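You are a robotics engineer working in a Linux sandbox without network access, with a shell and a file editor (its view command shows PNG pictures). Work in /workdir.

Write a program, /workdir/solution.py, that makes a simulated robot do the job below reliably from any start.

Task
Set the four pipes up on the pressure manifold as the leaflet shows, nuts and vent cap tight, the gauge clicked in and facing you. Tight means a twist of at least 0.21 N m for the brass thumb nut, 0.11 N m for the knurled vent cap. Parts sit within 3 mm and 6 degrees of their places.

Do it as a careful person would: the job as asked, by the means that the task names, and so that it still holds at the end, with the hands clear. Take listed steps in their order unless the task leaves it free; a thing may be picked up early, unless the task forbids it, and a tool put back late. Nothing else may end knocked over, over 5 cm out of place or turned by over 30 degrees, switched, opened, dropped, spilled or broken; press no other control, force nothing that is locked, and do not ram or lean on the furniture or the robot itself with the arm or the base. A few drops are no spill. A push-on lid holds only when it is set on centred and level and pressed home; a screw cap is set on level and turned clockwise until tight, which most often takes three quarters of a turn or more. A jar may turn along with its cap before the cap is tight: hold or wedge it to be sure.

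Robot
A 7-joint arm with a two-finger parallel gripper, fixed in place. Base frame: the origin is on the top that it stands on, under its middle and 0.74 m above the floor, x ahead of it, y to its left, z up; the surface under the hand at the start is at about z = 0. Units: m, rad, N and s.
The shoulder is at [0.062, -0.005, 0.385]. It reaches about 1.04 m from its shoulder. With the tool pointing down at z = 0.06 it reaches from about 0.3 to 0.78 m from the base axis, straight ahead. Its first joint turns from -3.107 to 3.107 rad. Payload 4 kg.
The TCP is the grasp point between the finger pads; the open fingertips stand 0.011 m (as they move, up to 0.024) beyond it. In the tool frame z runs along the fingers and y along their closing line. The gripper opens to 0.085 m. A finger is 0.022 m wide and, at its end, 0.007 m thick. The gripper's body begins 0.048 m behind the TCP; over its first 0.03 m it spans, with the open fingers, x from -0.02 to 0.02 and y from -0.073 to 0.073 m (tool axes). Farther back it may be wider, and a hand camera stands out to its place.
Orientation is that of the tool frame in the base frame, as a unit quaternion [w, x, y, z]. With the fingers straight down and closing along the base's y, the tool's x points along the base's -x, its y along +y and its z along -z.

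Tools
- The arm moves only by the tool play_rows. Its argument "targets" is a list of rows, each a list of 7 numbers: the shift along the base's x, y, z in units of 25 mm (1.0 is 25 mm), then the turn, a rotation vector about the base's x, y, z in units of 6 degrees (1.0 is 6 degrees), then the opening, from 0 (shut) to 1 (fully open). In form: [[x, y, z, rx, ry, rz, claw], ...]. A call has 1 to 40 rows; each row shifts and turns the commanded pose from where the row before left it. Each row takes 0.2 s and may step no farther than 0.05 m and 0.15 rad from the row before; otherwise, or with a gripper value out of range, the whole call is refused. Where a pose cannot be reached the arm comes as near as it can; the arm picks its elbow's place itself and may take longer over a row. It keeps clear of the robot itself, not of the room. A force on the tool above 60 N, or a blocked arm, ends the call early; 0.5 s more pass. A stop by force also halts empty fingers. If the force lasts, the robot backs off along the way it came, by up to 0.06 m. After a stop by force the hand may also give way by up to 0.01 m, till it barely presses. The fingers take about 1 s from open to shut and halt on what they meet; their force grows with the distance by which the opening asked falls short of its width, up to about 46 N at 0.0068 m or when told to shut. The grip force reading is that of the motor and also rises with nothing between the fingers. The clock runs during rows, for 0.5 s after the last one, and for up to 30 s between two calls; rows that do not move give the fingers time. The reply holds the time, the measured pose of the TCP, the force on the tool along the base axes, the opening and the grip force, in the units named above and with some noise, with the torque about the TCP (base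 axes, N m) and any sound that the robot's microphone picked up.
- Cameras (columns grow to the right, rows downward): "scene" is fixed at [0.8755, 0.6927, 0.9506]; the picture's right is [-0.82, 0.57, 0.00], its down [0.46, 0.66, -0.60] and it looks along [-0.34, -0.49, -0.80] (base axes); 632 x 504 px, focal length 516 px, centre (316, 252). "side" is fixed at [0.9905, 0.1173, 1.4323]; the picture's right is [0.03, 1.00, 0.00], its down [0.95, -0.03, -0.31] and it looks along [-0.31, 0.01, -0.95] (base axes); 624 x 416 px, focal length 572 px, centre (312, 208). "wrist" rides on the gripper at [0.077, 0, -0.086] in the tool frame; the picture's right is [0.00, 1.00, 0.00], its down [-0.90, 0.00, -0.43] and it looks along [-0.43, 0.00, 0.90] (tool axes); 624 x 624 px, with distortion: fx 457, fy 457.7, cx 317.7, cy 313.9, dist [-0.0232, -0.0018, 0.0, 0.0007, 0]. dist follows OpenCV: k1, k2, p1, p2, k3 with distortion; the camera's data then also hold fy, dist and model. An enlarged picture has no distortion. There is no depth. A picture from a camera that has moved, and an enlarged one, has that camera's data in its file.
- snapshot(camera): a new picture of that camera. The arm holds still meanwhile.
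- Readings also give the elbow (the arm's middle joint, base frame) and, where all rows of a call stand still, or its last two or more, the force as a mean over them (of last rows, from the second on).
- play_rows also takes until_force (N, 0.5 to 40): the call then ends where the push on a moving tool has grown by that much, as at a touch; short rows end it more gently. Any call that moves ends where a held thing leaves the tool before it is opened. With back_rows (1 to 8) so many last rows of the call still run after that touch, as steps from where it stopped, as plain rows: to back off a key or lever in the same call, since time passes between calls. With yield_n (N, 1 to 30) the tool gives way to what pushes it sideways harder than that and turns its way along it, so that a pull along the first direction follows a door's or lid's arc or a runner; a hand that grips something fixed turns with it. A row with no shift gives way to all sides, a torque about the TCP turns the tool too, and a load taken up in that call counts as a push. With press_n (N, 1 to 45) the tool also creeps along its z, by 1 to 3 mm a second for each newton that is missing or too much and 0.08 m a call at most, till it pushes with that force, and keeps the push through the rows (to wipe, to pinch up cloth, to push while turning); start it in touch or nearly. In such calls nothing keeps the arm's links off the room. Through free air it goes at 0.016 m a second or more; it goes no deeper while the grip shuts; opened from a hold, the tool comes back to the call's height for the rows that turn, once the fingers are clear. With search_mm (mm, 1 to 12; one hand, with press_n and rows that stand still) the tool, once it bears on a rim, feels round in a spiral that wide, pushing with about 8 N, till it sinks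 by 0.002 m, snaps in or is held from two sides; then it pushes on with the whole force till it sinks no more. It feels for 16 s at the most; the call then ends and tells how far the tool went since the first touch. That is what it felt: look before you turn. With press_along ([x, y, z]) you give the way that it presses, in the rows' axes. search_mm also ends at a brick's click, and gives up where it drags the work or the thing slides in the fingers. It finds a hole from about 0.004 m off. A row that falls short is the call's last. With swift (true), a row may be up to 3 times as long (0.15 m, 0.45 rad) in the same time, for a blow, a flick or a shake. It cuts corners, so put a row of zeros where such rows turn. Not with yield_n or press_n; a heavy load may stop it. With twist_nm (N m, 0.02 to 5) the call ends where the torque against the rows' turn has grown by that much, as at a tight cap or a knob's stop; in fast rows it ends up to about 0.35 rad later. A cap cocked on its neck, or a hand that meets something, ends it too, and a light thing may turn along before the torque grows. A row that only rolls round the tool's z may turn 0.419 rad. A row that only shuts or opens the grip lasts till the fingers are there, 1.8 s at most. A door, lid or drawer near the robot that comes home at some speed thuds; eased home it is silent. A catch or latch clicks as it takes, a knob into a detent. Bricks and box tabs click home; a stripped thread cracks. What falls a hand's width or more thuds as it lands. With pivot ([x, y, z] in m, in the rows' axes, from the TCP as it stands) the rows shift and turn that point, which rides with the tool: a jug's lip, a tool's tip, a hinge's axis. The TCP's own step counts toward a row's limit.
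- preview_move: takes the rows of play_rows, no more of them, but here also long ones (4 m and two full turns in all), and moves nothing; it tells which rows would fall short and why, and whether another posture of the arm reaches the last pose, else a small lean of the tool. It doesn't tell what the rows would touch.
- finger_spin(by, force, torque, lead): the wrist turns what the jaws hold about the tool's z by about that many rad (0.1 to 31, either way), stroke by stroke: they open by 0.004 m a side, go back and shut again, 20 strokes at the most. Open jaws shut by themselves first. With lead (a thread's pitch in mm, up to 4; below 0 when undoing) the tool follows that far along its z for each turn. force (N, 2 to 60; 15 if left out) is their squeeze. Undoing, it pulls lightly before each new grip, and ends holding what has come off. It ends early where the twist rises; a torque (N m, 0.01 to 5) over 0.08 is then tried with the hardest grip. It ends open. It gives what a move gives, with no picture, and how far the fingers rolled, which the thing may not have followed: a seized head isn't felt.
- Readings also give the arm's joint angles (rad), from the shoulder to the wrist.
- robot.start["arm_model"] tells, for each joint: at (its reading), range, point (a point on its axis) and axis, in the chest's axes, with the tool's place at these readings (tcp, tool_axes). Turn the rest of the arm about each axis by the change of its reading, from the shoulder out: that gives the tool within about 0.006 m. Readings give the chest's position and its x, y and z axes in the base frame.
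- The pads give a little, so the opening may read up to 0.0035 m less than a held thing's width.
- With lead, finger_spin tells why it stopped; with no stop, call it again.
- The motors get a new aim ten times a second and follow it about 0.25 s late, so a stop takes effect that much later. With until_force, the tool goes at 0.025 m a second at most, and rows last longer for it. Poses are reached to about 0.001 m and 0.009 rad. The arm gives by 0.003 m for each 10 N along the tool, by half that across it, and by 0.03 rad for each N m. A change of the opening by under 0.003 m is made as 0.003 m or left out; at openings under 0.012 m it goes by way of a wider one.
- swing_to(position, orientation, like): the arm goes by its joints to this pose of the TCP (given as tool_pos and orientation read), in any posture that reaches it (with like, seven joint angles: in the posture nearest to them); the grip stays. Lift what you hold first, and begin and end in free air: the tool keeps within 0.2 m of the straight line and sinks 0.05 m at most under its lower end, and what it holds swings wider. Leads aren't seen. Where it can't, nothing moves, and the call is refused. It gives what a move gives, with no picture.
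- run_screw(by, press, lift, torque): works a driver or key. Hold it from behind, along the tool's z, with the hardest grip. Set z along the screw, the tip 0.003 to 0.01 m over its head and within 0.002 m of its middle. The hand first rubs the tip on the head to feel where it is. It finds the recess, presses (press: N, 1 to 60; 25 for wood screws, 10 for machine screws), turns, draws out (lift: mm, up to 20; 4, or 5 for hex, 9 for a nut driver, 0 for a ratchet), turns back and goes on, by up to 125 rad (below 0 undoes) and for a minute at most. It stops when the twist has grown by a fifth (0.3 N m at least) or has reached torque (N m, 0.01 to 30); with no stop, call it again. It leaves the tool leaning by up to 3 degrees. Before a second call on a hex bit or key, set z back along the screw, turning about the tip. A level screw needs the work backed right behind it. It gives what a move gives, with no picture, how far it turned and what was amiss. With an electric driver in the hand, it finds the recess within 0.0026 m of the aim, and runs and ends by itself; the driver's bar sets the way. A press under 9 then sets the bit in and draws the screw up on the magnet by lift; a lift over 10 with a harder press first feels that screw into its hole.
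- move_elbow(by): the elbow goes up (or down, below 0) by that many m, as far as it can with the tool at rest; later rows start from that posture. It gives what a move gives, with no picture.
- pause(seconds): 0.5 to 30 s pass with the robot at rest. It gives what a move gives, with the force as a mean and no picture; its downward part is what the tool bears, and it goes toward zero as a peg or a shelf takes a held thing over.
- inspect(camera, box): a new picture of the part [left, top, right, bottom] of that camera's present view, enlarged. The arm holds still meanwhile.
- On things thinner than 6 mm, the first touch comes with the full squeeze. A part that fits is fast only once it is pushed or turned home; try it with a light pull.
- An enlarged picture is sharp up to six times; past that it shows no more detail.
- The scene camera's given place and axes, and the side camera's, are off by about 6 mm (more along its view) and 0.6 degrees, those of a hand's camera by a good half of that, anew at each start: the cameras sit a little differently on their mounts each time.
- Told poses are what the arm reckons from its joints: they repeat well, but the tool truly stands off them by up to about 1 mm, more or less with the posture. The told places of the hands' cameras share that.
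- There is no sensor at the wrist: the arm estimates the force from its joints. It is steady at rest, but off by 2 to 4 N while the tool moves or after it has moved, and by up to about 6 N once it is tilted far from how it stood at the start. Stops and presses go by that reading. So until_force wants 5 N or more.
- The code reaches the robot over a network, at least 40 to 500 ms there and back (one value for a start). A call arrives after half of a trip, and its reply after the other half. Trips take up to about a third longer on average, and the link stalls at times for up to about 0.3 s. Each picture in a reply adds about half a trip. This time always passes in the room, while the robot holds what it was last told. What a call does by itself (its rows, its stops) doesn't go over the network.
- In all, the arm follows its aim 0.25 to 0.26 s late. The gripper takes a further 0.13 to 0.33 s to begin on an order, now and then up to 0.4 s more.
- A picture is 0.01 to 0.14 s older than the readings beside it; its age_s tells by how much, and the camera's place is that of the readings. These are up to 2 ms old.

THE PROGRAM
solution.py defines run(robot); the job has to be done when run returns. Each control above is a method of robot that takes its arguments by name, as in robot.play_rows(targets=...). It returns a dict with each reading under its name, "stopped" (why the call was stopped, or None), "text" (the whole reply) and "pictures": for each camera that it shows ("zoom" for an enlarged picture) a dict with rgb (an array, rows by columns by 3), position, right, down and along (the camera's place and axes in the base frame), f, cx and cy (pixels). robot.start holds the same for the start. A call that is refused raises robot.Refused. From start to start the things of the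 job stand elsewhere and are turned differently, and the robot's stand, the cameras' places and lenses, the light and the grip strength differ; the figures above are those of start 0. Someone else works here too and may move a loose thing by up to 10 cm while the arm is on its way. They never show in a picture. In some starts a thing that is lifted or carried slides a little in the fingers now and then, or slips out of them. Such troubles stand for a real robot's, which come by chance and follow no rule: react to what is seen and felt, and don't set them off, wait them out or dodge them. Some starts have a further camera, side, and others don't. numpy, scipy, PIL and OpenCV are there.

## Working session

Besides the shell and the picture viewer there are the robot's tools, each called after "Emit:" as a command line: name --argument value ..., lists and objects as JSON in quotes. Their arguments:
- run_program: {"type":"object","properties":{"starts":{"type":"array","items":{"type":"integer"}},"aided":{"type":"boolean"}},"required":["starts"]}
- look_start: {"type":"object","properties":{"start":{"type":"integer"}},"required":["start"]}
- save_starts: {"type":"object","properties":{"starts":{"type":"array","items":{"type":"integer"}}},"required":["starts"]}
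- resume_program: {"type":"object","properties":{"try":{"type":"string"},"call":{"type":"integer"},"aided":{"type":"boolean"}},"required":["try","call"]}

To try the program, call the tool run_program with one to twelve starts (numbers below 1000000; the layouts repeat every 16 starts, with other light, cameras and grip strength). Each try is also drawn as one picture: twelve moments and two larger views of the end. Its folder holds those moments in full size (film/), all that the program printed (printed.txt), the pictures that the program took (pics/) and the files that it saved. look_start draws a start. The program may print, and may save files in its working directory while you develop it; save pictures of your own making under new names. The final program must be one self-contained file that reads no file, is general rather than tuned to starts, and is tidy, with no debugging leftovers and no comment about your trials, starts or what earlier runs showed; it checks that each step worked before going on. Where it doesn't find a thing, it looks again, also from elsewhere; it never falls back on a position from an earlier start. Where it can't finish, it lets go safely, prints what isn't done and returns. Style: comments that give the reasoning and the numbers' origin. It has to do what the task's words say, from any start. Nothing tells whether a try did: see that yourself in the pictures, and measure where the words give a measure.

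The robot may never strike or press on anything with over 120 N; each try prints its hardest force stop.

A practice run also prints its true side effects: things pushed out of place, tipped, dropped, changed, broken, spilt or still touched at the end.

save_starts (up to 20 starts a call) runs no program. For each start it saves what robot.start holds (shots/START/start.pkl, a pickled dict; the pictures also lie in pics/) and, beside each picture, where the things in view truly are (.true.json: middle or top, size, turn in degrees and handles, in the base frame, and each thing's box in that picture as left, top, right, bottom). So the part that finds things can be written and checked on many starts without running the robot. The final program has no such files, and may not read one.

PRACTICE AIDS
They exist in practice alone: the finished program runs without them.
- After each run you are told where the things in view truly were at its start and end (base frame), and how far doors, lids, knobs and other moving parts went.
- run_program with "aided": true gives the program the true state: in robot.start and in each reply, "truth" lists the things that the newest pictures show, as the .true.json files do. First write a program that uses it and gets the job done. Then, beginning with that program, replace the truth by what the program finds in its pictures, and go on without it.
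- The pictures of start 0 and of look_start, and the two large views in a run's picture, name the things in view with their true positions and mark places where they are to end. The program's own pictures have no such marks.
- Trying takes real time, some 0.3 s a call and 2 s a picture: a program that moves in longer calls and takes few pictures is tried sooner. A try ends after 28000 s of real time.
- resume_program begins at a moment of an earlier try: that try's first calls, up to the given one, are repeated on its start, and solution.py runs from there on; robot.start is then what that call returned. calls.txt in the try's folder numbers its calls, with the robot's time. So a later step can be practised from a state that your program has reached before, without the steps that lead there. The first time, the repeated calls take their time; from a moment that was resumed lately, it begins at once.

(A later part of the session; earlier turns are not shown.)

```bash
cd /workdir; cat src/25_parts.py src/30_view.py src/35_fit.py
```

```text
# ---------------------------------------------------------------------------
# The things of the job. All sizes are in mm, measured in close pictures.
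# ---------------------------------------------------------------------------

def spot(x, y=0.0, z=0.0):
    return pose(np.array([x, y, z]) * MM)


def rod(radius, low, high, colour=None, at=None):
    return Lathe([(0, low), (radius, low), (radius, high), (0, high)], colour, at)


def mouth(radius, z, at=None):
    """The dark opening of a bore."""
    return Lathe([(0, z), (radius, z)], "hole", at)


# The manifold's x runs from port 1 to port 4. Its front, with the numbers,
# the gauge socket and the vent, is at -y.
PORTS = [spot(x, 24) for x in (-75, -25, 25, 75)]
STUDS = [spot(x, 24) for x in (-118, 118)]
SOCKET, VENT = spot(-105, -34), spot(105, -34)
PIPES = {"blue pipe": "blue", "green pipe": "green", "black pipe": "black", "yellow pipe": "gold"}

# The leaflet is an A3 sheet that slopes at 59 degrees, faces -y and has its
# foot on the x axis. It is known by coloured patches of its drawings.
SHEET = pose(rot=turn((np.radians(59), 0, 0)))
DRAWN_PIPES = [SHEET @ spot(u, v) for u, v in ((-5, 80), (12.6, 77), (30, 74), (48, 71))]
PEGS = [spot(x, 75) for x in (-105, -35, 35, 105)]
HOLDER = spot(-100, 32)
# The length of the gauge's stem below its hexagon.
STEM = 14 * MM

SOLIDS = {
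    "leaflet": [Block((-212, 0, -6), (212, 312, -0.2), None, SHEET), Block((-212, 0, 0), (212, 215, 4)),
                Block((100, 71, 0), (181, 85, 0.2), "blue", SHEET),
                Block((-42, -5, 0), (42, 5, 0.2), "blue", SHEET @ flat_pose(0.023, 0.096, 0, -0.19))]
    + [rod(r, 0, 0.2, colour, SHEET @ spot(u, v)) for r, colour, u, v in (
        (6.5, "gold", 92, 78), (6.5, "gold", 188, 78), (5.5, "red", 183, 55), (5.5, "red", 51, 50))],
    "gasket tray": [Block((-145, -115, 0), (145, 115, 8), "grey")]
    + [Lathe([(0, 8), (15, 8), (15, 20), (12, 20), (12, 24), (0, 24)], None, at) for at in PEGS]
    + [rod(11.5, 8, 22, None, spot(x, -75)) for x in (-105, -35, 35, 105)],
    "yoke tray": [Block((-145, -105, 0), (145, 105, 8), "grey"), Block((-135, -85, 8), (135, -45, 19.5)),
                  rod(10.3, 8, 26, None, HOLDER), mouth(5.7, 26.1, HOLDER)]
    + [rod(4, 8, 22, None, spot(x, 32)) for x in (-27, 39, 105)],
    "manifold": [Block((-135, -55, 0), (135, 55, 20), "steel")]
    + [Lathe([(0, 20), (12.5, 20), (12.5, 35), (10.5, 40), (0, 40)], "gold", at) for at in PORTS]
    + [mouth(3, 40.1, at) for at in PORTS] + [rod(4, 20, 154, "steel", at) for at in STUDS]
    + [rod(10.5, 20, 38, "gold", SOCKET), Lathe([(0, 20), (9, 20), (9, 30), (4, 30), (4, 41), (0, 41)], "gold", VENT)],
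    "gasket": [Lathe([(13, 0), (18.5, 0), (18.5, 3), (13, 3), (13, 0)], "red")],
    "stopper": [Lathe([(0, 0), (11, 0), (12.7, 3), (12.7, 12), (18, 12), (18, 25), (17.1, 26), (4, 26), (4, 36), (2, 39),
                       (0, 39)], "gold")],
    "yoke": [Block((-131, -17, 0), (131, 17, 10), "blue")] + [mouth(6, 10.1, spot(x)) for x in (-118, -75, -25, 25, 75, 118)],
    "nut": [Lathe([(0, 0), (9, 0), (9, 5), (14, 5), (14.8, 6), (14.8, 15), (14, 16), (0, 16)], "gold"),
            mouth(4.25, 16.1), mouth(4.25, -0.1)],
    "cap": [Lathe([(0, 0), (13, 0), (13.8, 1), (13.6, 17), (11, 20), (0, 20)], "red"), mouth(4.5, -0.1)],
    # The gauge stands on the tip of its stem, with its dial towards -y.
    "gauge": [Lathe([(0, -10), (22, -10), (24, -8), (24, 10), (0, 10)], "black", pose((0, 0, 0.048), turn((np.pi / 2, 0, 0)))),
              Lathe([(0, 10.1), (22, 10.1)], "dial", pose((0, 0, 0.048), turn((np.pi / 2, 0, 0)))),
              Lathe([(0, 0), (4, 0), (5, 1.2), (5, 14), (7.2, 14), (7.2, 24), (0, 24)], "gold")],
}
SOLIDS.update({pipe: [rod(16, 0, 90, colour), mouth(13.3, 90.1), mouth(13.3, -0.1)] for pipe, colour in PIPES.items()})


class Thing:
    """A body of known shape at a pose."""

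    def __init__(self, kind, at, solids=None):
        self.kind, self.at = kind, at
        self.solids = solids or SOLIDS[kind]
        self.hull = np.vstack([solid.corners() for solid in self.solids])
        self.middle = (self.hull.min(axis=0) + self.hull.max(axis=0)) / 2
        self.radius = np.linalg.norm(self.hull - self.middle, axis=1).max()
        # Bores, bare steel and the dial have edges, but no colour to be found by.
        self.colours = sorted(set(colours_of(self.solids)) - {"", "hole", "steel", "dial"})
        self.grids = {}
        self.seated = self.missed = False

    def move(self, at):
        # Rounding errors would grow from product to product if the axes weren't set square each time.
        u, _, v = np.linalg.svd(at[:3, :3])
        self.at, self.grids = pose(at[:3, 3], u @ v), {}

    def placed(self, at):
        twin = copy.copy(self)
        twin.move(at)
        return twin

    def centre(self):
        return apply(self.at, self.middle)

    def corners(self):
        return apply(self.at, self.hull)

    def only(self, colour):
        """The thing's solids of one colour."""
        return Thing(self.kind, self.at, [solid for solid in self.solids if solid.colour == colour])

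    def depths(self, eye, rays):
        """Depth along each ray (columns) to each solid (rows)."""
        eye, rays = apply(inverse(self.at), eye), rays @ self.at[:3, :3]
        return np.array([solid.hit(eye, rays) for solid in self.solids])

    def columns(self, step):
        """The grid cells that the thing covers: x and y, and the heights of its
        top and its underside there."""
        if step in self.grids:
            return self.grids[step]
        corners = self.corners()
        low, high = np.floor(corners.min(axis=0) / step), np.ceil(corners.max(axis=0) / step)
        xy = step * np.mgrid[low[0]:high[0] + 1, low[1]:high[1] + 1].reshape(2, -1).T
        ends = []
        for z in (-50.0, 50.0):
            eye = np.r_[self.centre()[:2], z]
            depths = self.depths(eye, unit(np.c_[xy, 0 * xy[:, 0]] - eye))
            ends.append(z - np.sign(z) * depths.min(axis=0))
        met = np.isfinite(ends).all(axis=0)
        self.grids[step] = xy[met], ends[1][met], ends[0][met]
        return self.grids[step]


def bears(base, part, margin=0.0):
    """Whether a part lies over the manifold or a tray, or within a margin of it."""
    return (np.abs(apply(inverse(base.at), part.centre()))[:2] < base.hull.max(axis=0)[:2] + margin).all()


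def colours_of(solids):
    return np.array([solid.colour or "" for solid in solids])


def first_met(things, eye, rays):
    """Depth and colour of what each ray meets first among the things."""
    depth, colour = np.full(len(rays), np.inf), np.full(len(rays), "", "U8")
    for thing in things:
        way = thing.centre() - eye
        near = np.flatnonzero(way @ way - (rays @ way) ** 2 < thing.radius ** 2)
        if len(near):
            depths = thing.depths(eye, rays[near])
            nearer = depths.min(axis=0) < depth[near]
            depth[near[nearer]] = depths.min(axis=0)[nearer]
            colour[near[nearer]] = colours_of(thing.solids)[depths.argmin(axis=0)][nearer]
    return depth, colour
# ---------------------------------------------------------------------------
# Pictures
# ---------------------------------------------------------------------------

# Each hue is a sector in the plane of log(R/G) and log(B/G): its middle and
# half width (degrees), and how far from grey it begins. The pipes' walls
# mirror the table and go pale, hence the low figures for green and blue.
HUES = {"gold": (280, 15, 0.2), "red": (350, 24, 0.2), "green": (210, 22, 0.09), "blue": (132, 24, 0.13)}
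# Grey things are told by the brightness under which they lie; the table is 1.
SHADES = {"black": 0.44, "grey": 0.72}


def sample(image, at):
    """An image's values at pixel places, 0 outside it. Images of bytes stand for 0 to 1."""
    values = ndimage.map_coordinates(image, [at[..., 1], at[..., 0]], np.float32, order=1)
    return values / 255 if image.dtype == np.uint8 else values


class View:
    """One undistorted picture from the wrist camera."""

    def __init__(self, picture, tool, width, white=None):
        self.told = pose(picture["position"], Rotation.from_matrix(
            np.c_[picture["right"], picture["down"], picture["along"]]).as_matrix())
        self.tool, self.width = tool, width
        self.f = picture["f"]
        self.centre = np.array([picture["cx"], picture["cy"]]) - 0.5
        self.rgb = picture["rgb"]
        self.size = np.array(self.rgb.shape[1::-1])
        grey = self.rgb[::4, ::4].reshape(-1, 3).astype(np.float32)
        grey = grey[np.ptp(grey, axis=1) <= 0.2 * grey.max(axis=1) + 8]
        self.white = np.median(grey[grey.sum(1) >= np.percentile(grey.sum(1), 60)], axis=0) if white is None else white
        self.maps = {}
        self.mount(np.eye(4), 0.03)

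    def mount(self, correction, margin=0.012):
        """Corrects the camera's told place, and masks the hand with a margin (rad)."""
        self.camera = self.told @ correction
        self.eye, self.back = self.camera[:3, 3], inverse(self.camera)
        self.free = np.full(self.size[::-1], 255, np.uint8)
        for solid in hand_solids(self.width):
            self.hide(apply(self.tool, solid.corners()), margin * self.f)

    def project(self, points):
        local = apply(self.back, points)
        return self.centre + self.f * local[..., :2] / np.maximum(local[..., 2:], 0.005)

    def rays(self, pixels):
        return unit(np.c_[(pixels - self.centre) / self.f, np.ones(len(pixels))]) @ self.camera[:3, :3].T

    def hide(self, corners, margin):
        """Marks the picture of a convex body as telling nothing."""
        hull = cv2.convexHull(np.round(self.project(corners)).clip(-9000, 9000).astype(np.int32))
        cv2.fillConvexPoly(self.free, hull, 0)
        cv2.polylines(self.free, [hull], True, 0, 1 + 2 * int(margin))

    def sees(self, points):
        return sample(self.free, self.project(points)) > 0.5

    @functools.lru_cache(6)
    def light(self):
        """The picture with its grain smoothed and the table's colour as 1."""
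        return cv2.GaussianBlur(self.rgb.astype(np.float32) / self.white, (0, 0), 0.6)

    def colour(self, name):
        """How surely each pixel has that colour."""
        if name not in self.maps:
            red, green, blue = cv2.split(self.light())
            strength, hue = cv2.cartToPolar(*(np.log((c + 0.06) / (green + 0.06)) for c in (red, blue)), angleInDegrees=True)
            if name in HUES:
                middle, half, least = HUES[name]
                sure = ramp(strength, least, 2 * least) * ramp(180 - np.abs(np.abs(hue - middle) - 180), half + 8, half)
            else:
                sure = ramp((red + green + blue) / 3, SHADES[name] + 0.05, SHADES[name] - 0.05) * ramp(strength, 0.3, 0.2)
            self.maps[name] = np.uint8(255 * sure)
        return self.maps[name]
# ---------------------------------------------------------------------------
# Fitting a thing's outline to pictures
# ---------------------------------------------------------------------------

def outline_in(view, thing, others):
    """The visible points on the edges of the thing's coloured solids: their
    places, pixels, normals in the picture and weights. Last comes, for points
    of the silhouette, the colour that ends there; their normals point outward."""
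    eye = apply(inverse(thing.at), view.eye)
    edges = [(k, *solid.edges(eye)) for k, solid in enumerate(thing.solids) if solid.colour]
    owner = np.concatenate([np.full(len(p), k) for k, p, _ in edges])
    points = apply(thing.at, np.vstack([p for _, p, _ in edges]))
    ways = np.vstack([w for _, _, w in edges]) @ thing.at[:3, :3].T
    seen = view.sees(points)
    owner, points, ways = owner[seen], points[seen], ways[seen]
    pixels, distance = view.project(points), np.linalg.norm(points - view.eye, axis=1)
    tangents = (view.project(points + 1e-4 * ways) - pixels) * (distance / view.f / 1e-4)[:, None]
    normals = unit(tangents[:, ::-1] * (1, -1))
    # One ray to each side of a point tells whether it is hidden, and what lies beside it.
    aside = normals * (0.15 * MM * view.f / distance)[:, None]
    rays = view.rays(np.r_[pixels - aside, pixels + aside])
    depth, colour = (a.reshape(2, -1) for a in first_met([thing, *others], view.eye, rays))
    own = colours_of(thing.solids)[owner]
    inside = (colour == own) & (depth < distance + 8 * MM)
    keep = (depth.max(axis=0) > distance - MM) & inside.any(axis=0)
    normals = normals * np.where(inside[0], 1, -1)[:, None]
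    ending = np.where((colour[0] != colour[1]) & (colour != "hole").all(axis=0), own, "")
    return points[keep], pixels[keep], normals[keep], np.linalg.norm(tangents, axis=1)[keep], ending[keep]


def edge_misses(view, thing, others, reach):
    """Looks across the thing's edges, up to `reach` metres either way, for the
    real ones. From afar only the end of a colour is unmistakable; within 2 mm
    any step in the picture serves, and is sharper. Gives the edges' points, the
    direction in which each would have to move, by how much, and a weight."""
    points, pixels, normals, weights, ending = outline_in(view, thing, others)
    depth = apply(view.back, points)[:, 2]
    span = max(reach * view.f / np.linalg.norm(thing.centre() - view.eye), 1.5)
    step = max(span / 12, 0.5)
    offsets = step * np.arange(-int(1.3 * span / step) - 3, int(1.3 * span / step) + 4)
    at = pixels[:, None] + normals[:, None] * offsets[:, None]
    slope = np.zeros(at.shape[:2])
    if reach > 2 * MM:
        for colour in thing.colours:
            sure = sample(view.colour(colour), at[ending == colour])
            slope[ending == colour] = -0.3 * ndimage.gaussian_filter1d(sure, 1.5, order=1, mode="nearest")
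    else:
        light = np.array([sample(view.light()[..., k], at) for k in range(3)])
        slope = np.sqrt((ndimage.gaussian_filter1d(light, 1.0, order=1, mode="nearest") ** 2).mean(axis=0))
    peak = (slope[:, 1:-1] >= slope[:, :-2]) & (slope[:, 1:-1] > slope[:, 2:]) & (slope[:, 1:-1] > 0)
    merit = peak * np.sqrt(np.abs(slope[:, 1:-1])) * np.exp(-0.5 * (offsets[1:-1] / span) ** 2)
    best = merit.argmax(axis=1) + 1
    a, b, c = (slope[np.arange(len(best)), best + k] for k in (-1, 0, 1))
    misses = offsets[best] + step * np.clip(0.5 * (c - a) / np.maximum(2 * b - a - c, 1e-6), -1, 1)
    clear = sample(view.free, at[:, ::3]).min(axis=1, initial=1) > 0.5
    weights = weights * clear * peak.any(axis=1) * ramp(b, 0.006, 0.035)
    slant = (normals * (pixels - view.centre)).sum(axis=1) / view.f
    ways = np.c_[normals, -slant] @ view.camera[:3, :3].T
    return points, ways, misses * depth / view.f, weights


def solve_robustly(rows, misses, weights, scale, prior, stiffness):
    """Least squares that gives up on misses well over `scale`, and is drawn to
    `prior`. Edge errors are about 0.3 mm and shared by some six neighbours."""
    change = np.zeros(rows.shape[1])
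    for k in range(4):
        weight = weights / (1 + ((misses - rows @ change) / (scale * (2 if k == 0 else 1))) ** 2) ** 2
        weighted = rows.T * weight / (6 * (0.3 * MM) ** 2)
        change = np.linalg.solve(weighted @ rows + np.diag(stiffness), weighted @ misses + stiffness * prior)
    return change


# How far (m and rad) a fit may be expected to move a thing from the first guess.
FREE = np.array([0.02, 0.02, 0.01, 0.5, 0.5, 0.5])
LEVEL = np.array([0.02, 0.02, 0.01, 1e-4, 1e-4, 0.5])
STANDING = np.array([0.02, 0.02, 1e-5, 1e-4, 1e-4, 0.5])


def fit(thing, views, others=(), loose=FREE, reaches=(6, 4, 2.5, 1.8, 1.2, 1), axes=np.eye(3)):
    """The thing moved so that its outline lies on the pictures' edges. `loose`
    is given along `axes`. The arm's errors differ from view to view, so each of
    several views may slip by some 0.4 mm. The result's `support` is the share
    of the outline that found an edge close by."""
    first, slips = thing, np.zeros((len(views), 3))
    stiffness = np.r_[loose, np.full(slips.size, 0.4 * MM if len(views) > 1 else 1e-6)] ** -2.0
    for reach in np.array(reaches) * MM:
        found = [edge_misses(view, thing.placed(shifted(thing.at, slip)), others, reach) for view, slip in zip(views, slips)]
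        points, ways, misses, weights = (np.concatenate(a) for a in zip(*found))
        centre = thing.centre()
        rows = np.c_[ways @ axes, np.cross(points - centre, ways) @ axes, block_diag(*(each[1] for each in found))]
        gone = np.r_[(centre - first.centre()) @ axes, turn_of(thing.at[:3, :3] @ first.at[:3, :3].T) @ axes, slips.ravel()]
        change = solve_robustly(rows, misses, weights, 0.5 * reach, -gone, stiffness)
        spin = turn(axes @ change[3:6])
        thing = thing.placed(pose(centre + axes @ change[:3] - spin @ centre, spin) @ thing.at)
        slips += change[6:].reshape(-1, 3)
    close = np.exp(-0.5 * ((misses - rows @ change) / (0.5 * reach)) ** 2)
    thing.support = (np.minimum(4 * weights, 1) * close).sum() / max(len(weights), 10)
    return thing


def likeness(thing, views, others=(), unseen=0.0):
    """How well the thing's colours fill its silhouettes and end there, up to 1.
    What the others account for already counts little."""
    gain = area = 0
    cell = max(thing.radius / 30, 1.3 * MM)
    for view in views:
        corners = view.project(thing.corners())
        step = cell * view.f / max(apply(view.back, thing.centre())[2], 0.05)
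        low, high = np.maximum(corners.min(axis=0) - 4 * step, 0), np.minimum(corners.max(axis=0) + 4 * step, view.size)
        if (high - low).min() < 4 * step:
            continue
        pixels = np.stack(np.meshgrid(*(np.arange(a, b, step) for a, b in zip(low, high))), -1)
        rays = view.rays(pixels.reshape(-1, 2))
        depth, colour, foreign, foreign_colour = (a.reshape(pixels.shape[:2]) for some in ([thing], others)
                                                  for a in first_met(some, view.eye, rays))
        body, free = np.isfinite(depth), sample(view.free, pixels) > 0.5
        # Faces seen at a graze mirror their surroundings, and rims are blurred.
        facing = np.maximum(cell / np.hypot(cell, np.hypot(*np.gradient(np.minimum(depth, 9)))), 0.2)
        for name in thing.colours:
            sure = sample(view.colour(name), pixels)
            inside = (colour == name) & free & (depth < foreign + 2 * MM)
            ring = ndimage.binary_dilation(inside, iterations=3) & ~ndimage.binary_dilation(body | np.isfinite(foreign))
            gain += (np.minimum(2 * sure - 1, np.where(foreign_colour == name, 0.3, 1)) * facing)[inside].sum()
            gain -= sure[ring & free].sum() * (0.7 if name in HUES else 0.3)
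            area += facing[inside].sum()
        if thing.kind == "gauge":
            gain -= (sample(view.colour("black"), pixels) * facing)[(colour == "dial") & free & (depth < foreign)].sum() / 2
    return gain / area if area * cell ** 2 > 1e-4 else unseen


def calibrate(views, manifold, correction, reaches):
    """Solves for the manifold's pose and for where the camera truly sits on the
    hand, which is told only to about 4 mm and 0.4 degrees. The two come apart
    because the views are taken with the hand turned differently."""
    loose = np.r_[0.02, 0.02, 0.7 * MM, 1e-4, 1e-4, 0.5, [4 * MM] * 3, [0.007] * 3]
    for reach in np.array(reaches) * MM:
        rows, misses, weights = [], [], []
        for view in views:
            view.mount(correction)
            points, ways, miss, weight = edge_misses(view, manifold, (), reach)
            lens = -np.c_[ways @ view.camera[:3, :3], np.cross(points - view.eye, ways) @ view.camera[:3, :3]]
            rows.append(np.c_[ways, np.cross(points - manifold.at[:3, 3], ways), lens])
            misses.append(miss)
            weights.append(weight)
        gone = np.r_[0, 0, manifold.at[2, 3], 0, 0, 0, correction[:3, 3], turn_of(correction[:3, :3])]
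        change = solve_robustly(np.vstack(rows), np.concatenate(misses), np.concatenate(weights),
                                0.5 * reach, -gone, loose ** -2.0)
        manifold = manifold.placed(pose(manifold.at[:3, 3] + change[:3], turn(UP * change[5]) @ manifold.at[:3, :3]))
        correction = correction @ pose(change[6:9], turn(change[9:]))
    return manifold, correction
```

```bash
cd /workdir; cat src/40_search.py src/45_room.py src/47_grips.py src/48_plans.py
```

```text
# ---------------------------------------------------------------------------
# Finding things
# ---------------------------------------------------------------------------

TRAY_TOP = 8 * MM
# The table, a tray, and the pegs' ledges, which are as high as the manifold's block.
FLOORS = (0, TRAY_TOP, 20 * MM)
# How each kind may lie: tilts (degrees), the number of headings to try for a
# tilted or oblong one, and the heights of what may bear it.
RESTS = {"leaflet": ([0], 120, [0]), "manifold": ([0], 120, [0]), "yoke": ([0], 120, FLOORS),
         "gasket": ([0, 25], 8, FLOORS), "stopper": ([0, 61, 139], 12, FLOORS),
         "nut": ([0, 45, 90, 135, 180], 8, FLOORS), "cap": ([0, 45, 90, 180], 8, FLOORS), "gauge": ([90, -90], 18, FLOORS)}
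RESTS.update({pipe: ([0, 90], 48, FLOORS) for pipe in PIPES})
OBLONG = ("leaflet", "manifold", "yoke", "gauge")
CELL, LAYER, LAYERS = 3 * MM, 4 * MM, 30


def resting(thing, rot, x, y, floor):
    """The thing turned by rot, its centre over x, y, lying on a floor."""
    turned = thing.placed(pose(rot=rot))
    centre = turned.centre()
    return thing.placed(pose((x - centre[0], y - centre[1], floor - turned.corners()[:, 2].min()), rot))


@functools.lru_cache(None)
def stencils(kind):
    """Each way that the kind may lie, at x = y = 0, with voxels to test for each
    of its colours: their indices and weights, plus within it, minus around it."""
    tilts, headings, floors = RESTS[kind]
    model, found = Thing(kind, np.eye(4)), []
    for tilt, floor in itertools.product(tilts, floors):
        round_one = tilt % 180 == 0 and kind not in OBLONG
        for yaw in np.linspace(0, 2 * np.pi, 1 if round_one else headings, endpoint=False):
            thing = resting(model, turn(UP * yaw) @ turn((np.radians(tilt), 0, 0)), 0, 0, floor)
            parts = {}
            for colour in thing.colours:
                xy, top, under = thing.only(colour).columns(CELL)
                inner = np.vstack([np.c_[xy, under + share * (top - under)] for share in (0.3, 0.7)])
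                ring = np.vstack([inner + (a * CELL, b * CELL, 0) for a, b in ((2, 0), (-2, 0), (0, 2), (0, -2))])
                ring = ring[cKDTree(xy).query(ring[:, :2])[0] > 1.2 * CELL]
                inner, ring = (p[::len(p) // 70 + 1] for p in (inner, ring))
                parts[colour] = (np.round(np.r_[inner, ring] / (CELL, CELL, LAYER)).astype(int),
                                 np.r_[np.full(len(inner), 1 / len(inner)), np.full(len(ring), -0.7 / len(ring))])
            found.append((thing, parts))
    return found


class Evidence:
    """For each voxel over the table and each colour: the share of the views of
    that voxel that show the colour there. Only a real body gets it from all of
    them; colours on the floor or the shelves fall on different voxels."""

    def __init__(self, views, low, high):
        self.views, self.low = views, np.array(low, float)
        self.shape = tuple(np.ceil((np.array(high) - low) / CELL).astype(int))
        self.volumes = {}
        self.count = np.stack([np.uint8(np.maximum(layer / 255, 1.7) * 4) for layer in self.cast(view.free for view in views)], -1)

    def cast(self, maps):
        """Layer by layer, the sum of the views' maps as they fall on the voxels."""
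        maps = [cv2.GaussianBlur(image, (0, 0), 0.002 * view.f) for view, image in zip(self.views, maps)]
        for k in range(LAYERS):
            total = np.zeros(self.shape, np.float32)
            grid = np.array([[0, CELL, self.low[0]], [CELL, 0, self.low[1]], [0, 0, k * LAYER], [0, 0, 1]])
            for view, image in zip(self.views, maps):
                lens = np.array([[view.f, 0, view.centre[0]], [0, view.f, view.centre[1]], [0, 0, 1]]) @ view.back[:3]
                total += cv2.warpPerspective(image, lens @ grid, self.shape[::-1], flags=cv2.INTER_LINEAR | cv2.WARP_INVERSE_MAP)
            yield total

    def volume(self, colour):
        """The shares for one colour, as bytes."""
        if colour not in self.volumes:
            votes = self.cast(view.colour(colour) & view.free for view in self.views)
            self.volumes = dict(list(self.volumes.items())[-2:])
            self.volumes[colour] = np.stack([np.uint8(np.minimum(4 * layer / self.count[..., k], 255))
                                             for k, layer in enumerate(votes)], -1)
        return self.volumes[colour]

    def unexplained(self, colour, others):
        """The volume of a colour, less what lies in or under known things of that colour."""
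        volume = self.volume(colour).copy()
        for other in others:
            if colour in other.colours and other.kind in (*PARTS, "manifold"):
                xy, top, _ = other.only(colour).columns(CELL)
                cells = np.round((xy - self.low) / CELL + 1e-6).astype(int)
                within = ((cells >= 0) & (cells < self.shape)).all(axis=1)
                volume[tuple(cells[within].T)] *= np.arange(LAYERS) * LAYER > top[within, None] + LAYER
        return volume

    def guesses(self, kind, spots, tries, others):
        """The likeliest `spots` places of the kind, each with up to `tries` poses."""
        ways = stencils(kind)
        margin = 2 * int(ways[0][0].radius / CELL) + 6
        volumes = {colour: np.pad(self.unexplained(colour, others), ((margin, margin), (margin, margin), (0, 0))) for colour in ways[0][1]}
        main = min(volumes, key=lambda colour: colour not in HUES)
        tinted = [np.argwhere(layer > 0.45 * 255) for layer in np.moveaxis(volumes[main], 2, 0)]
        strides = np.array(volumes[main].strides) // volumes[main].itemsize
        pool = []
        for k, (_, parts) in enumerate(ways):
            # Only places that put one of two inner voxels on its colour are worth a test.
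            inner = parts[main][0][parts[main][1] > 0]
            bases = np.unique(np.concatenate([(tinted[z] - (x, y)) @ strides[:2]
                                              for x, y, z in inner[[len(inner) // 5, -len(inner) // 3]]]))
            scores = sum(volumes[colour].ravel()[bases + offset] * weight for colour, (voxels, weights) in parts.items()
                         for offset, weight in zip(voxels @ strides, weights)) / (255 * len(parts))
            cells = np.c_[bases // strides[0], bases % strides[0] // strides[1]] - margin
            pool.append(np.c_[scores, np.full(len(bases), k), self.low + CELL * cells][scores > 0.25])
        pool = np.vstack(pool)
        pool, found = pool[np.argsort(-pool[:, 0])], []
        while len(pool) and len(found) < spots:
            near = np.hypot(*(pool[:, 2:] - pool[0, 2:]).T) < max(0.02, 0.6 * ways[0][0].radius)
            chosen = []
            for _, k, x, y in pool[near][np.sort(np.unique(pool[near, 1], return_index=True)[1])]:
                thing = ways[int(k)][0]
                if len(chosen) < tries and all(differs(kind, thing.at, other.at) for other in chosen):
                    chosen.append(thing.placed(shifted(thing.at, (x, y, 0))))
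            found.append(chosen)
            pool = pool[~near]
        return found


def differs(kind, a, b):
    """Whether two poses are turned so differently that one fit won't serve for both."""
    axis = 0 if kind in OBLONG else 2
    angle = angle_between(a[:3, axis], b[:3, axis])
    return min(angle, np.pi - angle if kind in (*PIPES, "yoke") else np.pi) > np.radians(35 if axis else 15)


def best_views(views, thing, count=6):
    """The views that show most of a thing's colours, and from nearest."""
    points = apply(thing.at, np.vstack([solid.corners()[::3] for solid in thing.solids if solid.colour in thing.colours]))
    merits = [view.sees(points).mean() / np.linalg.norm(view.eye - points.mean(axis=0)) for view in views]
    return [views[k] for k in np.argsort(merits)[::-1][:count] if merits[k] > 0.3]


def freedom(kind):
    return STANDING if kind in ("leaflet", "manifold", "gasket tray", "yoke tray") else FREE


def merit(thing):
    """Of two fits that are about as good, the upright one is the likelier."""
    return thing.share + 1.5 * thing.support + 0.08 * (tilt_of(thing.at) < 0.2)


def find(kind, count, evidence, others, sure=0.6):
    """Up to `count` things of the kind, beside the others that are known."""
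    candidates = []
    for guesses in evidence.guesses(kind, 2 * count + 6, 2 if kind in OBLONG else 5, others) if count else ():
        views = best_views(evidence.views, guesses[0])
        if len(views) < 2 or all(likeness(guess, views, others) < 0.1 for guess in guesses[:2]):
            continue
        if kind == "yoke":
            # Its long sides hardly tell where along them it lies.
            guesses = [guess.placed(guess.at @ spot(x)) for guess in guesses[:1] for x in range(-40, 41, 10)]
        fits = [fit(guess, views, others, freedom(kind)) for guess in guesses]
        candidates += [(thing, views) for thing in fits if -4 * MM < thing.corners()[:, 2].min() < 0.03]
    found = []
    while candidates and len(found) < count:
        for thing, views in candidates:
            thing.share = likeness(thing, views, others + found)
        best = max((thing for thing, _ in candidates), key=merit)
        if best.share < sure:
            break
        found.append(best)
        candidates = [c for c in candidates if np.linalg.norm(c[0].centre() - found[-1].centre()) > 0.02]
    return found


def find_tray(kind, row, offset, views, others):
    """A tray, from the pose of the row of parts that lies `offset` along its y."""
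    fits = []
    for yaw in heading(row[:3, 0]) + np.radians([0, 180, -10, 10, 170, 190]):
        guess = Thing(kind, flat_pose(*row[:2, 3], 0, yaw) @ spot(0, -offset))
        some = best_views(views, guess)
        thing = fit(guess, some, others, STANDING * 3, (25, 15, 8, 4, 2, 1.5))
        fits.append((likeness(thing, some, others) + thing.support - 5 * abs(
            apply(inverse(thing.at), row[:3, 3])[1] - offset * MM), thing))
    return max(fits, key=lambda pair: pair[0])[1]


def read_order(leaflet, views):
    """The pipes in the order in which the leaflet's large drawing shows them."""
    shown = np.zeros((4, 4))
    for k, at in enumerate(DRAWN_PIPES):
        points = apply(leaflet.at @ at, np.outer(np.arange(-9, 10, 3) * MM, (0, 1, 0)))
        for view in best_views(views, leaflet):
            pixels = view.project(points[view.sees(points)])
            shown[k] += [sample(view.colour(colour), pixels).sum() for colour in PIPES.values()]
    order = max(itertools.permutations(range(4)), key=lambda order: np.sqrt(shown[range(4), order]).sum())
    return [list(PIPES)[k] for k in order]
# ---------------------------------------------------------------------------
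# Room for the hand
# ---------------------------------------------------------------------------

def widened(heights, cells):
    return cv2.dilate(heights, cv2.getStructuringElement(cv2.MORPH_ELLIPSE, (2 * int(round(cells)) + 1,) * 2))


class Terrain:
    """A height map of the things round a place, or without one a coarse map of
    the whole table. The hand comes and goes straight up and down, so a pose
    that is over the map has a free way too."""

    MARGINS = np.array([20, 12, 8, 6, 4, 3, 2, 1, 0]) * MM

    def __init__(self, things, centre=None):
        half, self.step = (1.1, 4 * MM) if centre is None else (0.36, MM)
        centre = np.zeros(2) if centre is None else centre[:2]
        self.things, self.size = things, int(2 * half / self.step)
        self.low = np.round((centre - half) / self.step) * self.step
        heights = np.zeros(self.size ** 2, np.float32)
        for thing in things:
            if np.abs(thing.centre()[:2] - centre).max() < half + thing.radius:
                xy, top, _ = thing.columns(self.step)
                np.maximum.at(heights, self.cells(xy), top)
        self.heights = heights.reshape(self.size, self.size)
        self.heights[[0, -1]] = self.heights[:, [0, -1]] = 0
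        self.maps = {}

    def cells(self, points):
        cells = np.clip(np.round((points[..., :2] - self.low) / self.step).astype(int), 0, self.size - 1)
        return cells[..., 0] * self.size + cells[..., 1]

    def under(self, points, margin=0.0):
        """The greatest height within a margin of each point."""
        if margin not in self.maps:
            self.maps[margin] = widened(self.heights, margin / self.step).ravel()
        return self.maps[margin][self.cells(points)]

    def room(self, tools, opening):
        """The widest margin that the hand keeps at each tool pose; below 0 where it touches."""
        points = hand_points(round(opening, 3))
        # The fingertips' places are known best, so they may pass closest over things.
        sag = 0.7 * MM + 4 * MM * ramp(tip(opening) - points[:, 2], 0.01, 0.045)
        room = np.full(len(tools), self.MARGINS[0])
        for first in range(0, len(tools), 50):
            some = tools[first:first + 50]
            world = (points @ some[:, :3, :3].transpose(0, 2, 1) + some[:, None, :3, 3] - np.outer(sag, UP)).reshape(-1, 3)
            which = first + np.repeat(np.arange(len(some)), len(points))
            for margin, less in zip(self.MARGINS, np.r_[self.MARGINS[1:], -MM]):
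                low = world[:, 2] < self.under(world, margin)
                which, world = which[low], world[low]
                room[which] = less
        return room

    def cramp(self, tools, opening):
        """A cost for having little room."""
        room = self.room(tools, opening)
        return np.where(room < 0, np.inf, np.interp(room / MM, (0, 2, 4, 8, 20), (1.5, 0.6, 0.3, 0.1, 0)))

    def table(self):
        return self if self.step > MM else Terrain(self.things)

    def strain(self, tools):
        """A cost for the arm's posture; without end where its limbs, 0.1 m thick, would touch something."""
        wrist, elbow, cost = posture(tools)
        limbs = np.concatenate([np.linspace(end, elbow, 7) for end in (wrist, SHOULDER + 0 * wrist)])
        return np.where((limbs[..., 2] - 0.065 > self.table.under(limbs, 0.05)).all(axis=0), cost, np.inf)

    def shortfall(self, tool, points, floor):
        """How far the tool has to rise for the points to pass well over everything, and over `floor`."""
        world = apply(tool, points)
        return (np.maximum(self.under(world, 0.02) + 0.025, floor) - world[:, 2]).max()
# ---------------------------------------------------------------------------
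# Choosing grips
# ---------------------------------------------------------------------------

# For each kind, in mm: its width between the pads; the stretch of its side that
# the pads bear on; and how far the fingertips may reach past that stretch's
# middle. Last comes the most that the hand may lean against the part's axis.
HOLDS = {"stopper": (36, (12, 25), (6, 2.5), 180), "nut": (29.6, (6, 15), (4.5, 2), 180),
         "cap": (27.4, (1, 17), (6, 2), 180), "gauge": (48, (-10, 8), (7, 2), 180), "yoke": (34, (0, 10), (4, 1.5), 15)}
HOLDS.update({pipe: (32, (54, 90), (12, 6), 90) for pipe in PIPES})
# A gasket is taken by its wall, since it squashes out of a grip from outside.
WALL = 5.7 * MM
# The gap left at each pad on the way in or out, and what a narrow one costs.
GAPS = {7 * MM: 0.0, 4 * MM: 0.15, 2.5 * MM: 0.4}


def width_of(kind):
    return WALL if kind == "gasket" else HOLDS[kind][0] * MM


def wall_grips():
    """Only a corner of the pads dips into a gasket: the whole 22 mm would wedge in its bore and stay there."""
    grips, costs = [], []
    for lean, side, (depth, cost) in itertools.product(np.radians((-45, -30, 30, 45)), (-1, 1), ((4.5, 0), (2.2, 0.6))):
        rot = turn((0, lean, 0)) @ DOWN
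        # The line along which the pad cuts the gasket's top is centred on the wall.
        corner = np.array([depth / np.tan(2 * lean), side * 15.5, 3 - depth]) * MM
        grips.append(pose(corner - rot @ (np.sign(lean) * 11 * MM, 0, tip(WALL)), rot))
        costs.append(cost)
    return np.array(grips), np.array(costs)


@functools.lru_cache(None)
def grips_of(kind):
    """The ways to hold a kind, as tool poses in its frame, and a cost for each."""
    if kind == "gasket":
        return wall_grips()
    width, (low, high), depths, most = HOLDS[kind]
    grips, costs = [], []
    for lean, aside, depth in itertools.product(range(-165, 181, 15), (0, -5, 5), depths):
        rot = turn((0, np.radians(lean), 0)) @ DOWN
        # The grip is the better, the longer the line of contact that lies on the pad.
        line = np.outer(np.linspace(low - high, high - low, 40) / 2, rot[2]) + (aside, 0, -depth)
        contact = (high - low) * ((np.abs(line[:, 0]) < 10) & (line[:, 2] < -0.5)).mean()
        if abs(lean) <= most and contact > 5:
            grips.append(pose(MM * UP * (low + high) / 2 + rot @ (-aside * MM, 0, depth * MM - tip(width * MM)), rot))
            costs.append(0.6 * ramp(contact, min(0.9 * (high - low), 25), 4) + 0.02 * abs(aside))
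    if kind == "gauge":
        # Its case is a drum with its back up, and any diameter clear of the stem will do.
        case = pose((0, 0, 0.048), turn((-np.pi / 2, 0, 0)))
        yaws = [(side + by, abs(by) / 200) for side in (-90, 90) for by in range(-45, 46, 15)]
        grips = [case @ flat_pose(0, 0, 0, np.radians(yaw)) @ grip for yaw, _ in yaws for grip in grips]
        costs = [cost + more for _, more in yaws for cost in costs]
    return np.array(grips), np.array(costs)


@functools.lru_cache(None)
def symmetries(kind):
    """The turns that leave a kind looking the same."""
    yaws = {"gauge": [0], "yoke": [0, 180]}.get(kind, range(0, 360, 10))
    flips = [np.eye(4)]
    if kind in PIPES or kind == "gasket":
        flips.append(pose(2 * Thing(kind, np.eye(4)).middle, DOWN))
    return np.array([flat_pose(0, 0, 0, np.radians(yaw)) @ flip for yaw in yaws for flip in flips])


def way_in(tools):
    """The direction from which the fingers slide over a part: from above, along the pads."""
    closing = tools[..., :3, 1]
    return unit(UP - closing * closing[..., 2:])


# A way to have the hand on a thing: the thing's pose, the tool's, and the opening on the way in or out.
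Way = collections.namedtuple("Way", "at tool opening")


class Access:
    """For each grip of a kind, the best way to have it on a thing at one pose, and its cost."""

    def __init__(self, kind, grips, at, terrain, gaps=GAPS, like=None):
        self.twins = at @ symmetries(kind)
        self.tools = self.twins[None] @ grips[:, None]
        rises, slants = self.tools[..., 2, 2], np.abs(self.tools[..., 2, 1])
        some = np.nonzero((rises < -0.4) & (slants < 0.52))
        tools = self.tools[some]
        # The arm has to reach it at the height of travel, too.
        strain = terrain.strain(tools) + 0.3 * posture(raised(tools, 0.13))[2]
        strain += 0.5 * np.arccos(np.clip(-rises[some], -1, 1)) ** 2 + 3 * slants[some] ** 2
        if like:
            strain += np.minimum(10 * np.linalg.norm(tools[:, :3, :3] - like.tool[:3, :3], axis=(1, 2)), 2)
        some, tools, strain = tuple(index[strain < 9] for index in some), tools[strain < 9], strain[strain < 9]
        openings = {width_of(kind) + 2 * gap: gaps[gap] for gap in gaps}
        self.openings = list(openings)
        costs = np.full((*rises.shape, len(openings)), np.inf)
        before = shifted(tools, 0.03 * way_in(tools))
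        for k, opening in enumerate(openings):
            costs[(*some, k)] = strain + openings[opening] + np.maximum(terrain.cramp(tools, opening), terrain.cramp(before, opening))
        self.best = costs.reshape(len(grips), -1).argmin(axis=1)
        self.costs = costs.min(axis=(1, 2))

    def way(self, grip):
        twin, opening = divmod(self.best[grip], len(self.openings))
        return Way(self.twins[twin], self.tools[grip, twin], self.openings[opening])
# ---------------------------------------------------------------------------
# Planning: from where a part lies to its place, putting it down on the way if need be
# ---------------------------------------------------------------------------

# The tilts (degrees) at which a part stays put when it is set down for a new grip.
STATION_TILTS = {"stopper": (0, 61), "nut": (0, 90), "cap": (0, 90), "gauge": (90,)}
# What it costs to put a part down and take it anew.
REGRIP = 0.6
WIDE_GAP = {7 * MM: 0.0}


def clearings(thing, others, table, count=2):
    """Level, free places within easy reach, as x, y and height. `table` holds
    points known to lie on the table, so all between them does, too."""
    terrain = Terrain(others)
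    xy = terrain.low + terrain.step * np.moveaxis(np.indices(terrain.heights.shape), 0, -1)
    on_table = np.zeros(terrain.heights.shape, np.uint8)
    cv2.fillConvexPoly(on_table, cv2.convexHull(np.int32((table - terrain.low)[:, ::-1] / terrain.step)), 1)

    def distance(free):
        return ndimage.distance_transform_edt(free) * terrain.step

    level = np.maximum(*(distance((np.abs(terrain.heights - floor) < 2 * MM) & (on_table > 0)) for floor in (0, TRAY_TOP)))
    merit = (3 * np.minimum(level, thing.radius + 0.035) + np.minimum(distance(terrain.heights < 0.035), 0.12)
             + 0.5 * np.minimum(distance(terrain.heights < 0.16), 0.2) - 0.1 * np.linalg.norm(xy - thing.centre()[:2], axis=2)
             - np.maximum(np.abs(np.linalg.norm(xy - SHOULDER[:2], axis=2) - 0.5), 0.06))
    merit[level < thing.radius + 0.008] = -np.inf
    found = []
    while len(found) < count and np.isfinite(merit.max()):
        best = np.unravel_index(merit.argmax(), merit.shape)
        found.append((*xy[best], TRAY_TOP * (terrain.heights[best] > 4 * MM)))
        merit[np.linalg.norm(xy - xy[best], axis=2) < 0.15] = -np.inf
    return found


def stations(thing, grips, others, table, drop=0.0):
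    """Poses in which the thing may be set down, or let fall by `drop`, each as an Access."""
    found = []
    for x, y, floor in clearings(thing, others, table):
        terrain = Terrain(others, np.array([x, y]))
        for tilt in STATION_TILTS.get(thing.kind, (0,)):
            for yaw in range(0, 360, 30) if tilt or thing.kind in OBLONG else (0,):
                rot = turn(UP * np.radians(yaw)) @ turn((np.radians(tilt), 0, 0))
                found.append(Access(thing.kind, grips, resting(thing, rot, x, y, floor + drop).at, terrain, WIDE_GAP))
    if thing.kind == "gauge":
        # It stands upright only in the holder on the tray, with its hexagon on the rim.
        for tray in (other for other in others if other.kind == "yoke tray"):
            terrain = Terrain(others, (tray.at @ HOLDER)[:3, 3])
            found += [Access("gauge", grips, tray.at @ HOLDER @ flat_pose(0, 0, 12 * MM, np.radians(yaw)), terrain, WIDE_GAP)
                      for yaw in range(0, 360, 30)]
    return found


def plan(thing, goal, others, table):
    """The first move on the cheapest way to the goal, or without one to any station: the Way to
    take the thing, the Way to leave it, and whether that is at the goal. None if there is no way."""
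    grips, grip_costs = grips_of(thing.kind)
    taking = Access(thing.kind, grips, thing.at, Terrain(others, thing.centre()))
    first = taking.costs + grip_costs
    # For each grip: what the rest of the way costs once the thing is held in it, and where it goes next.
    to_go, ends, end = np.full(len(grips), np.inf), np.full(len(grips), None), None
    if goal is not None:
        ends[:] = end = Access(thing.kind, grips, goal, Terrain(others, goal[:3, 3]))
        # A part goes into its place best with the hand in line with it.
        to_go = end.costs + 1.5 * np.arccos(np.clip(-grips[:, 2, 2], -1, 1)) ** 2
    if (first + to_go).min() >= first.min() + (to_go + grip_costs).min() + REGRIP:
        for stop in stations(thing, grips, others, table) * 3:
            via = stop.costs + (REGRIP + (stop.costs + grip_costs + to_go).min() if end else 0)
            ends[via < to_go] = stop
            to_go = np.minimum(via, to_go)
    grip = (first + to_go).argmin()
    return (taking.way(grip), ends[grip].way(grip), ends[grip] is end) if np.isfinite(first + to_go)[grip] else None
```

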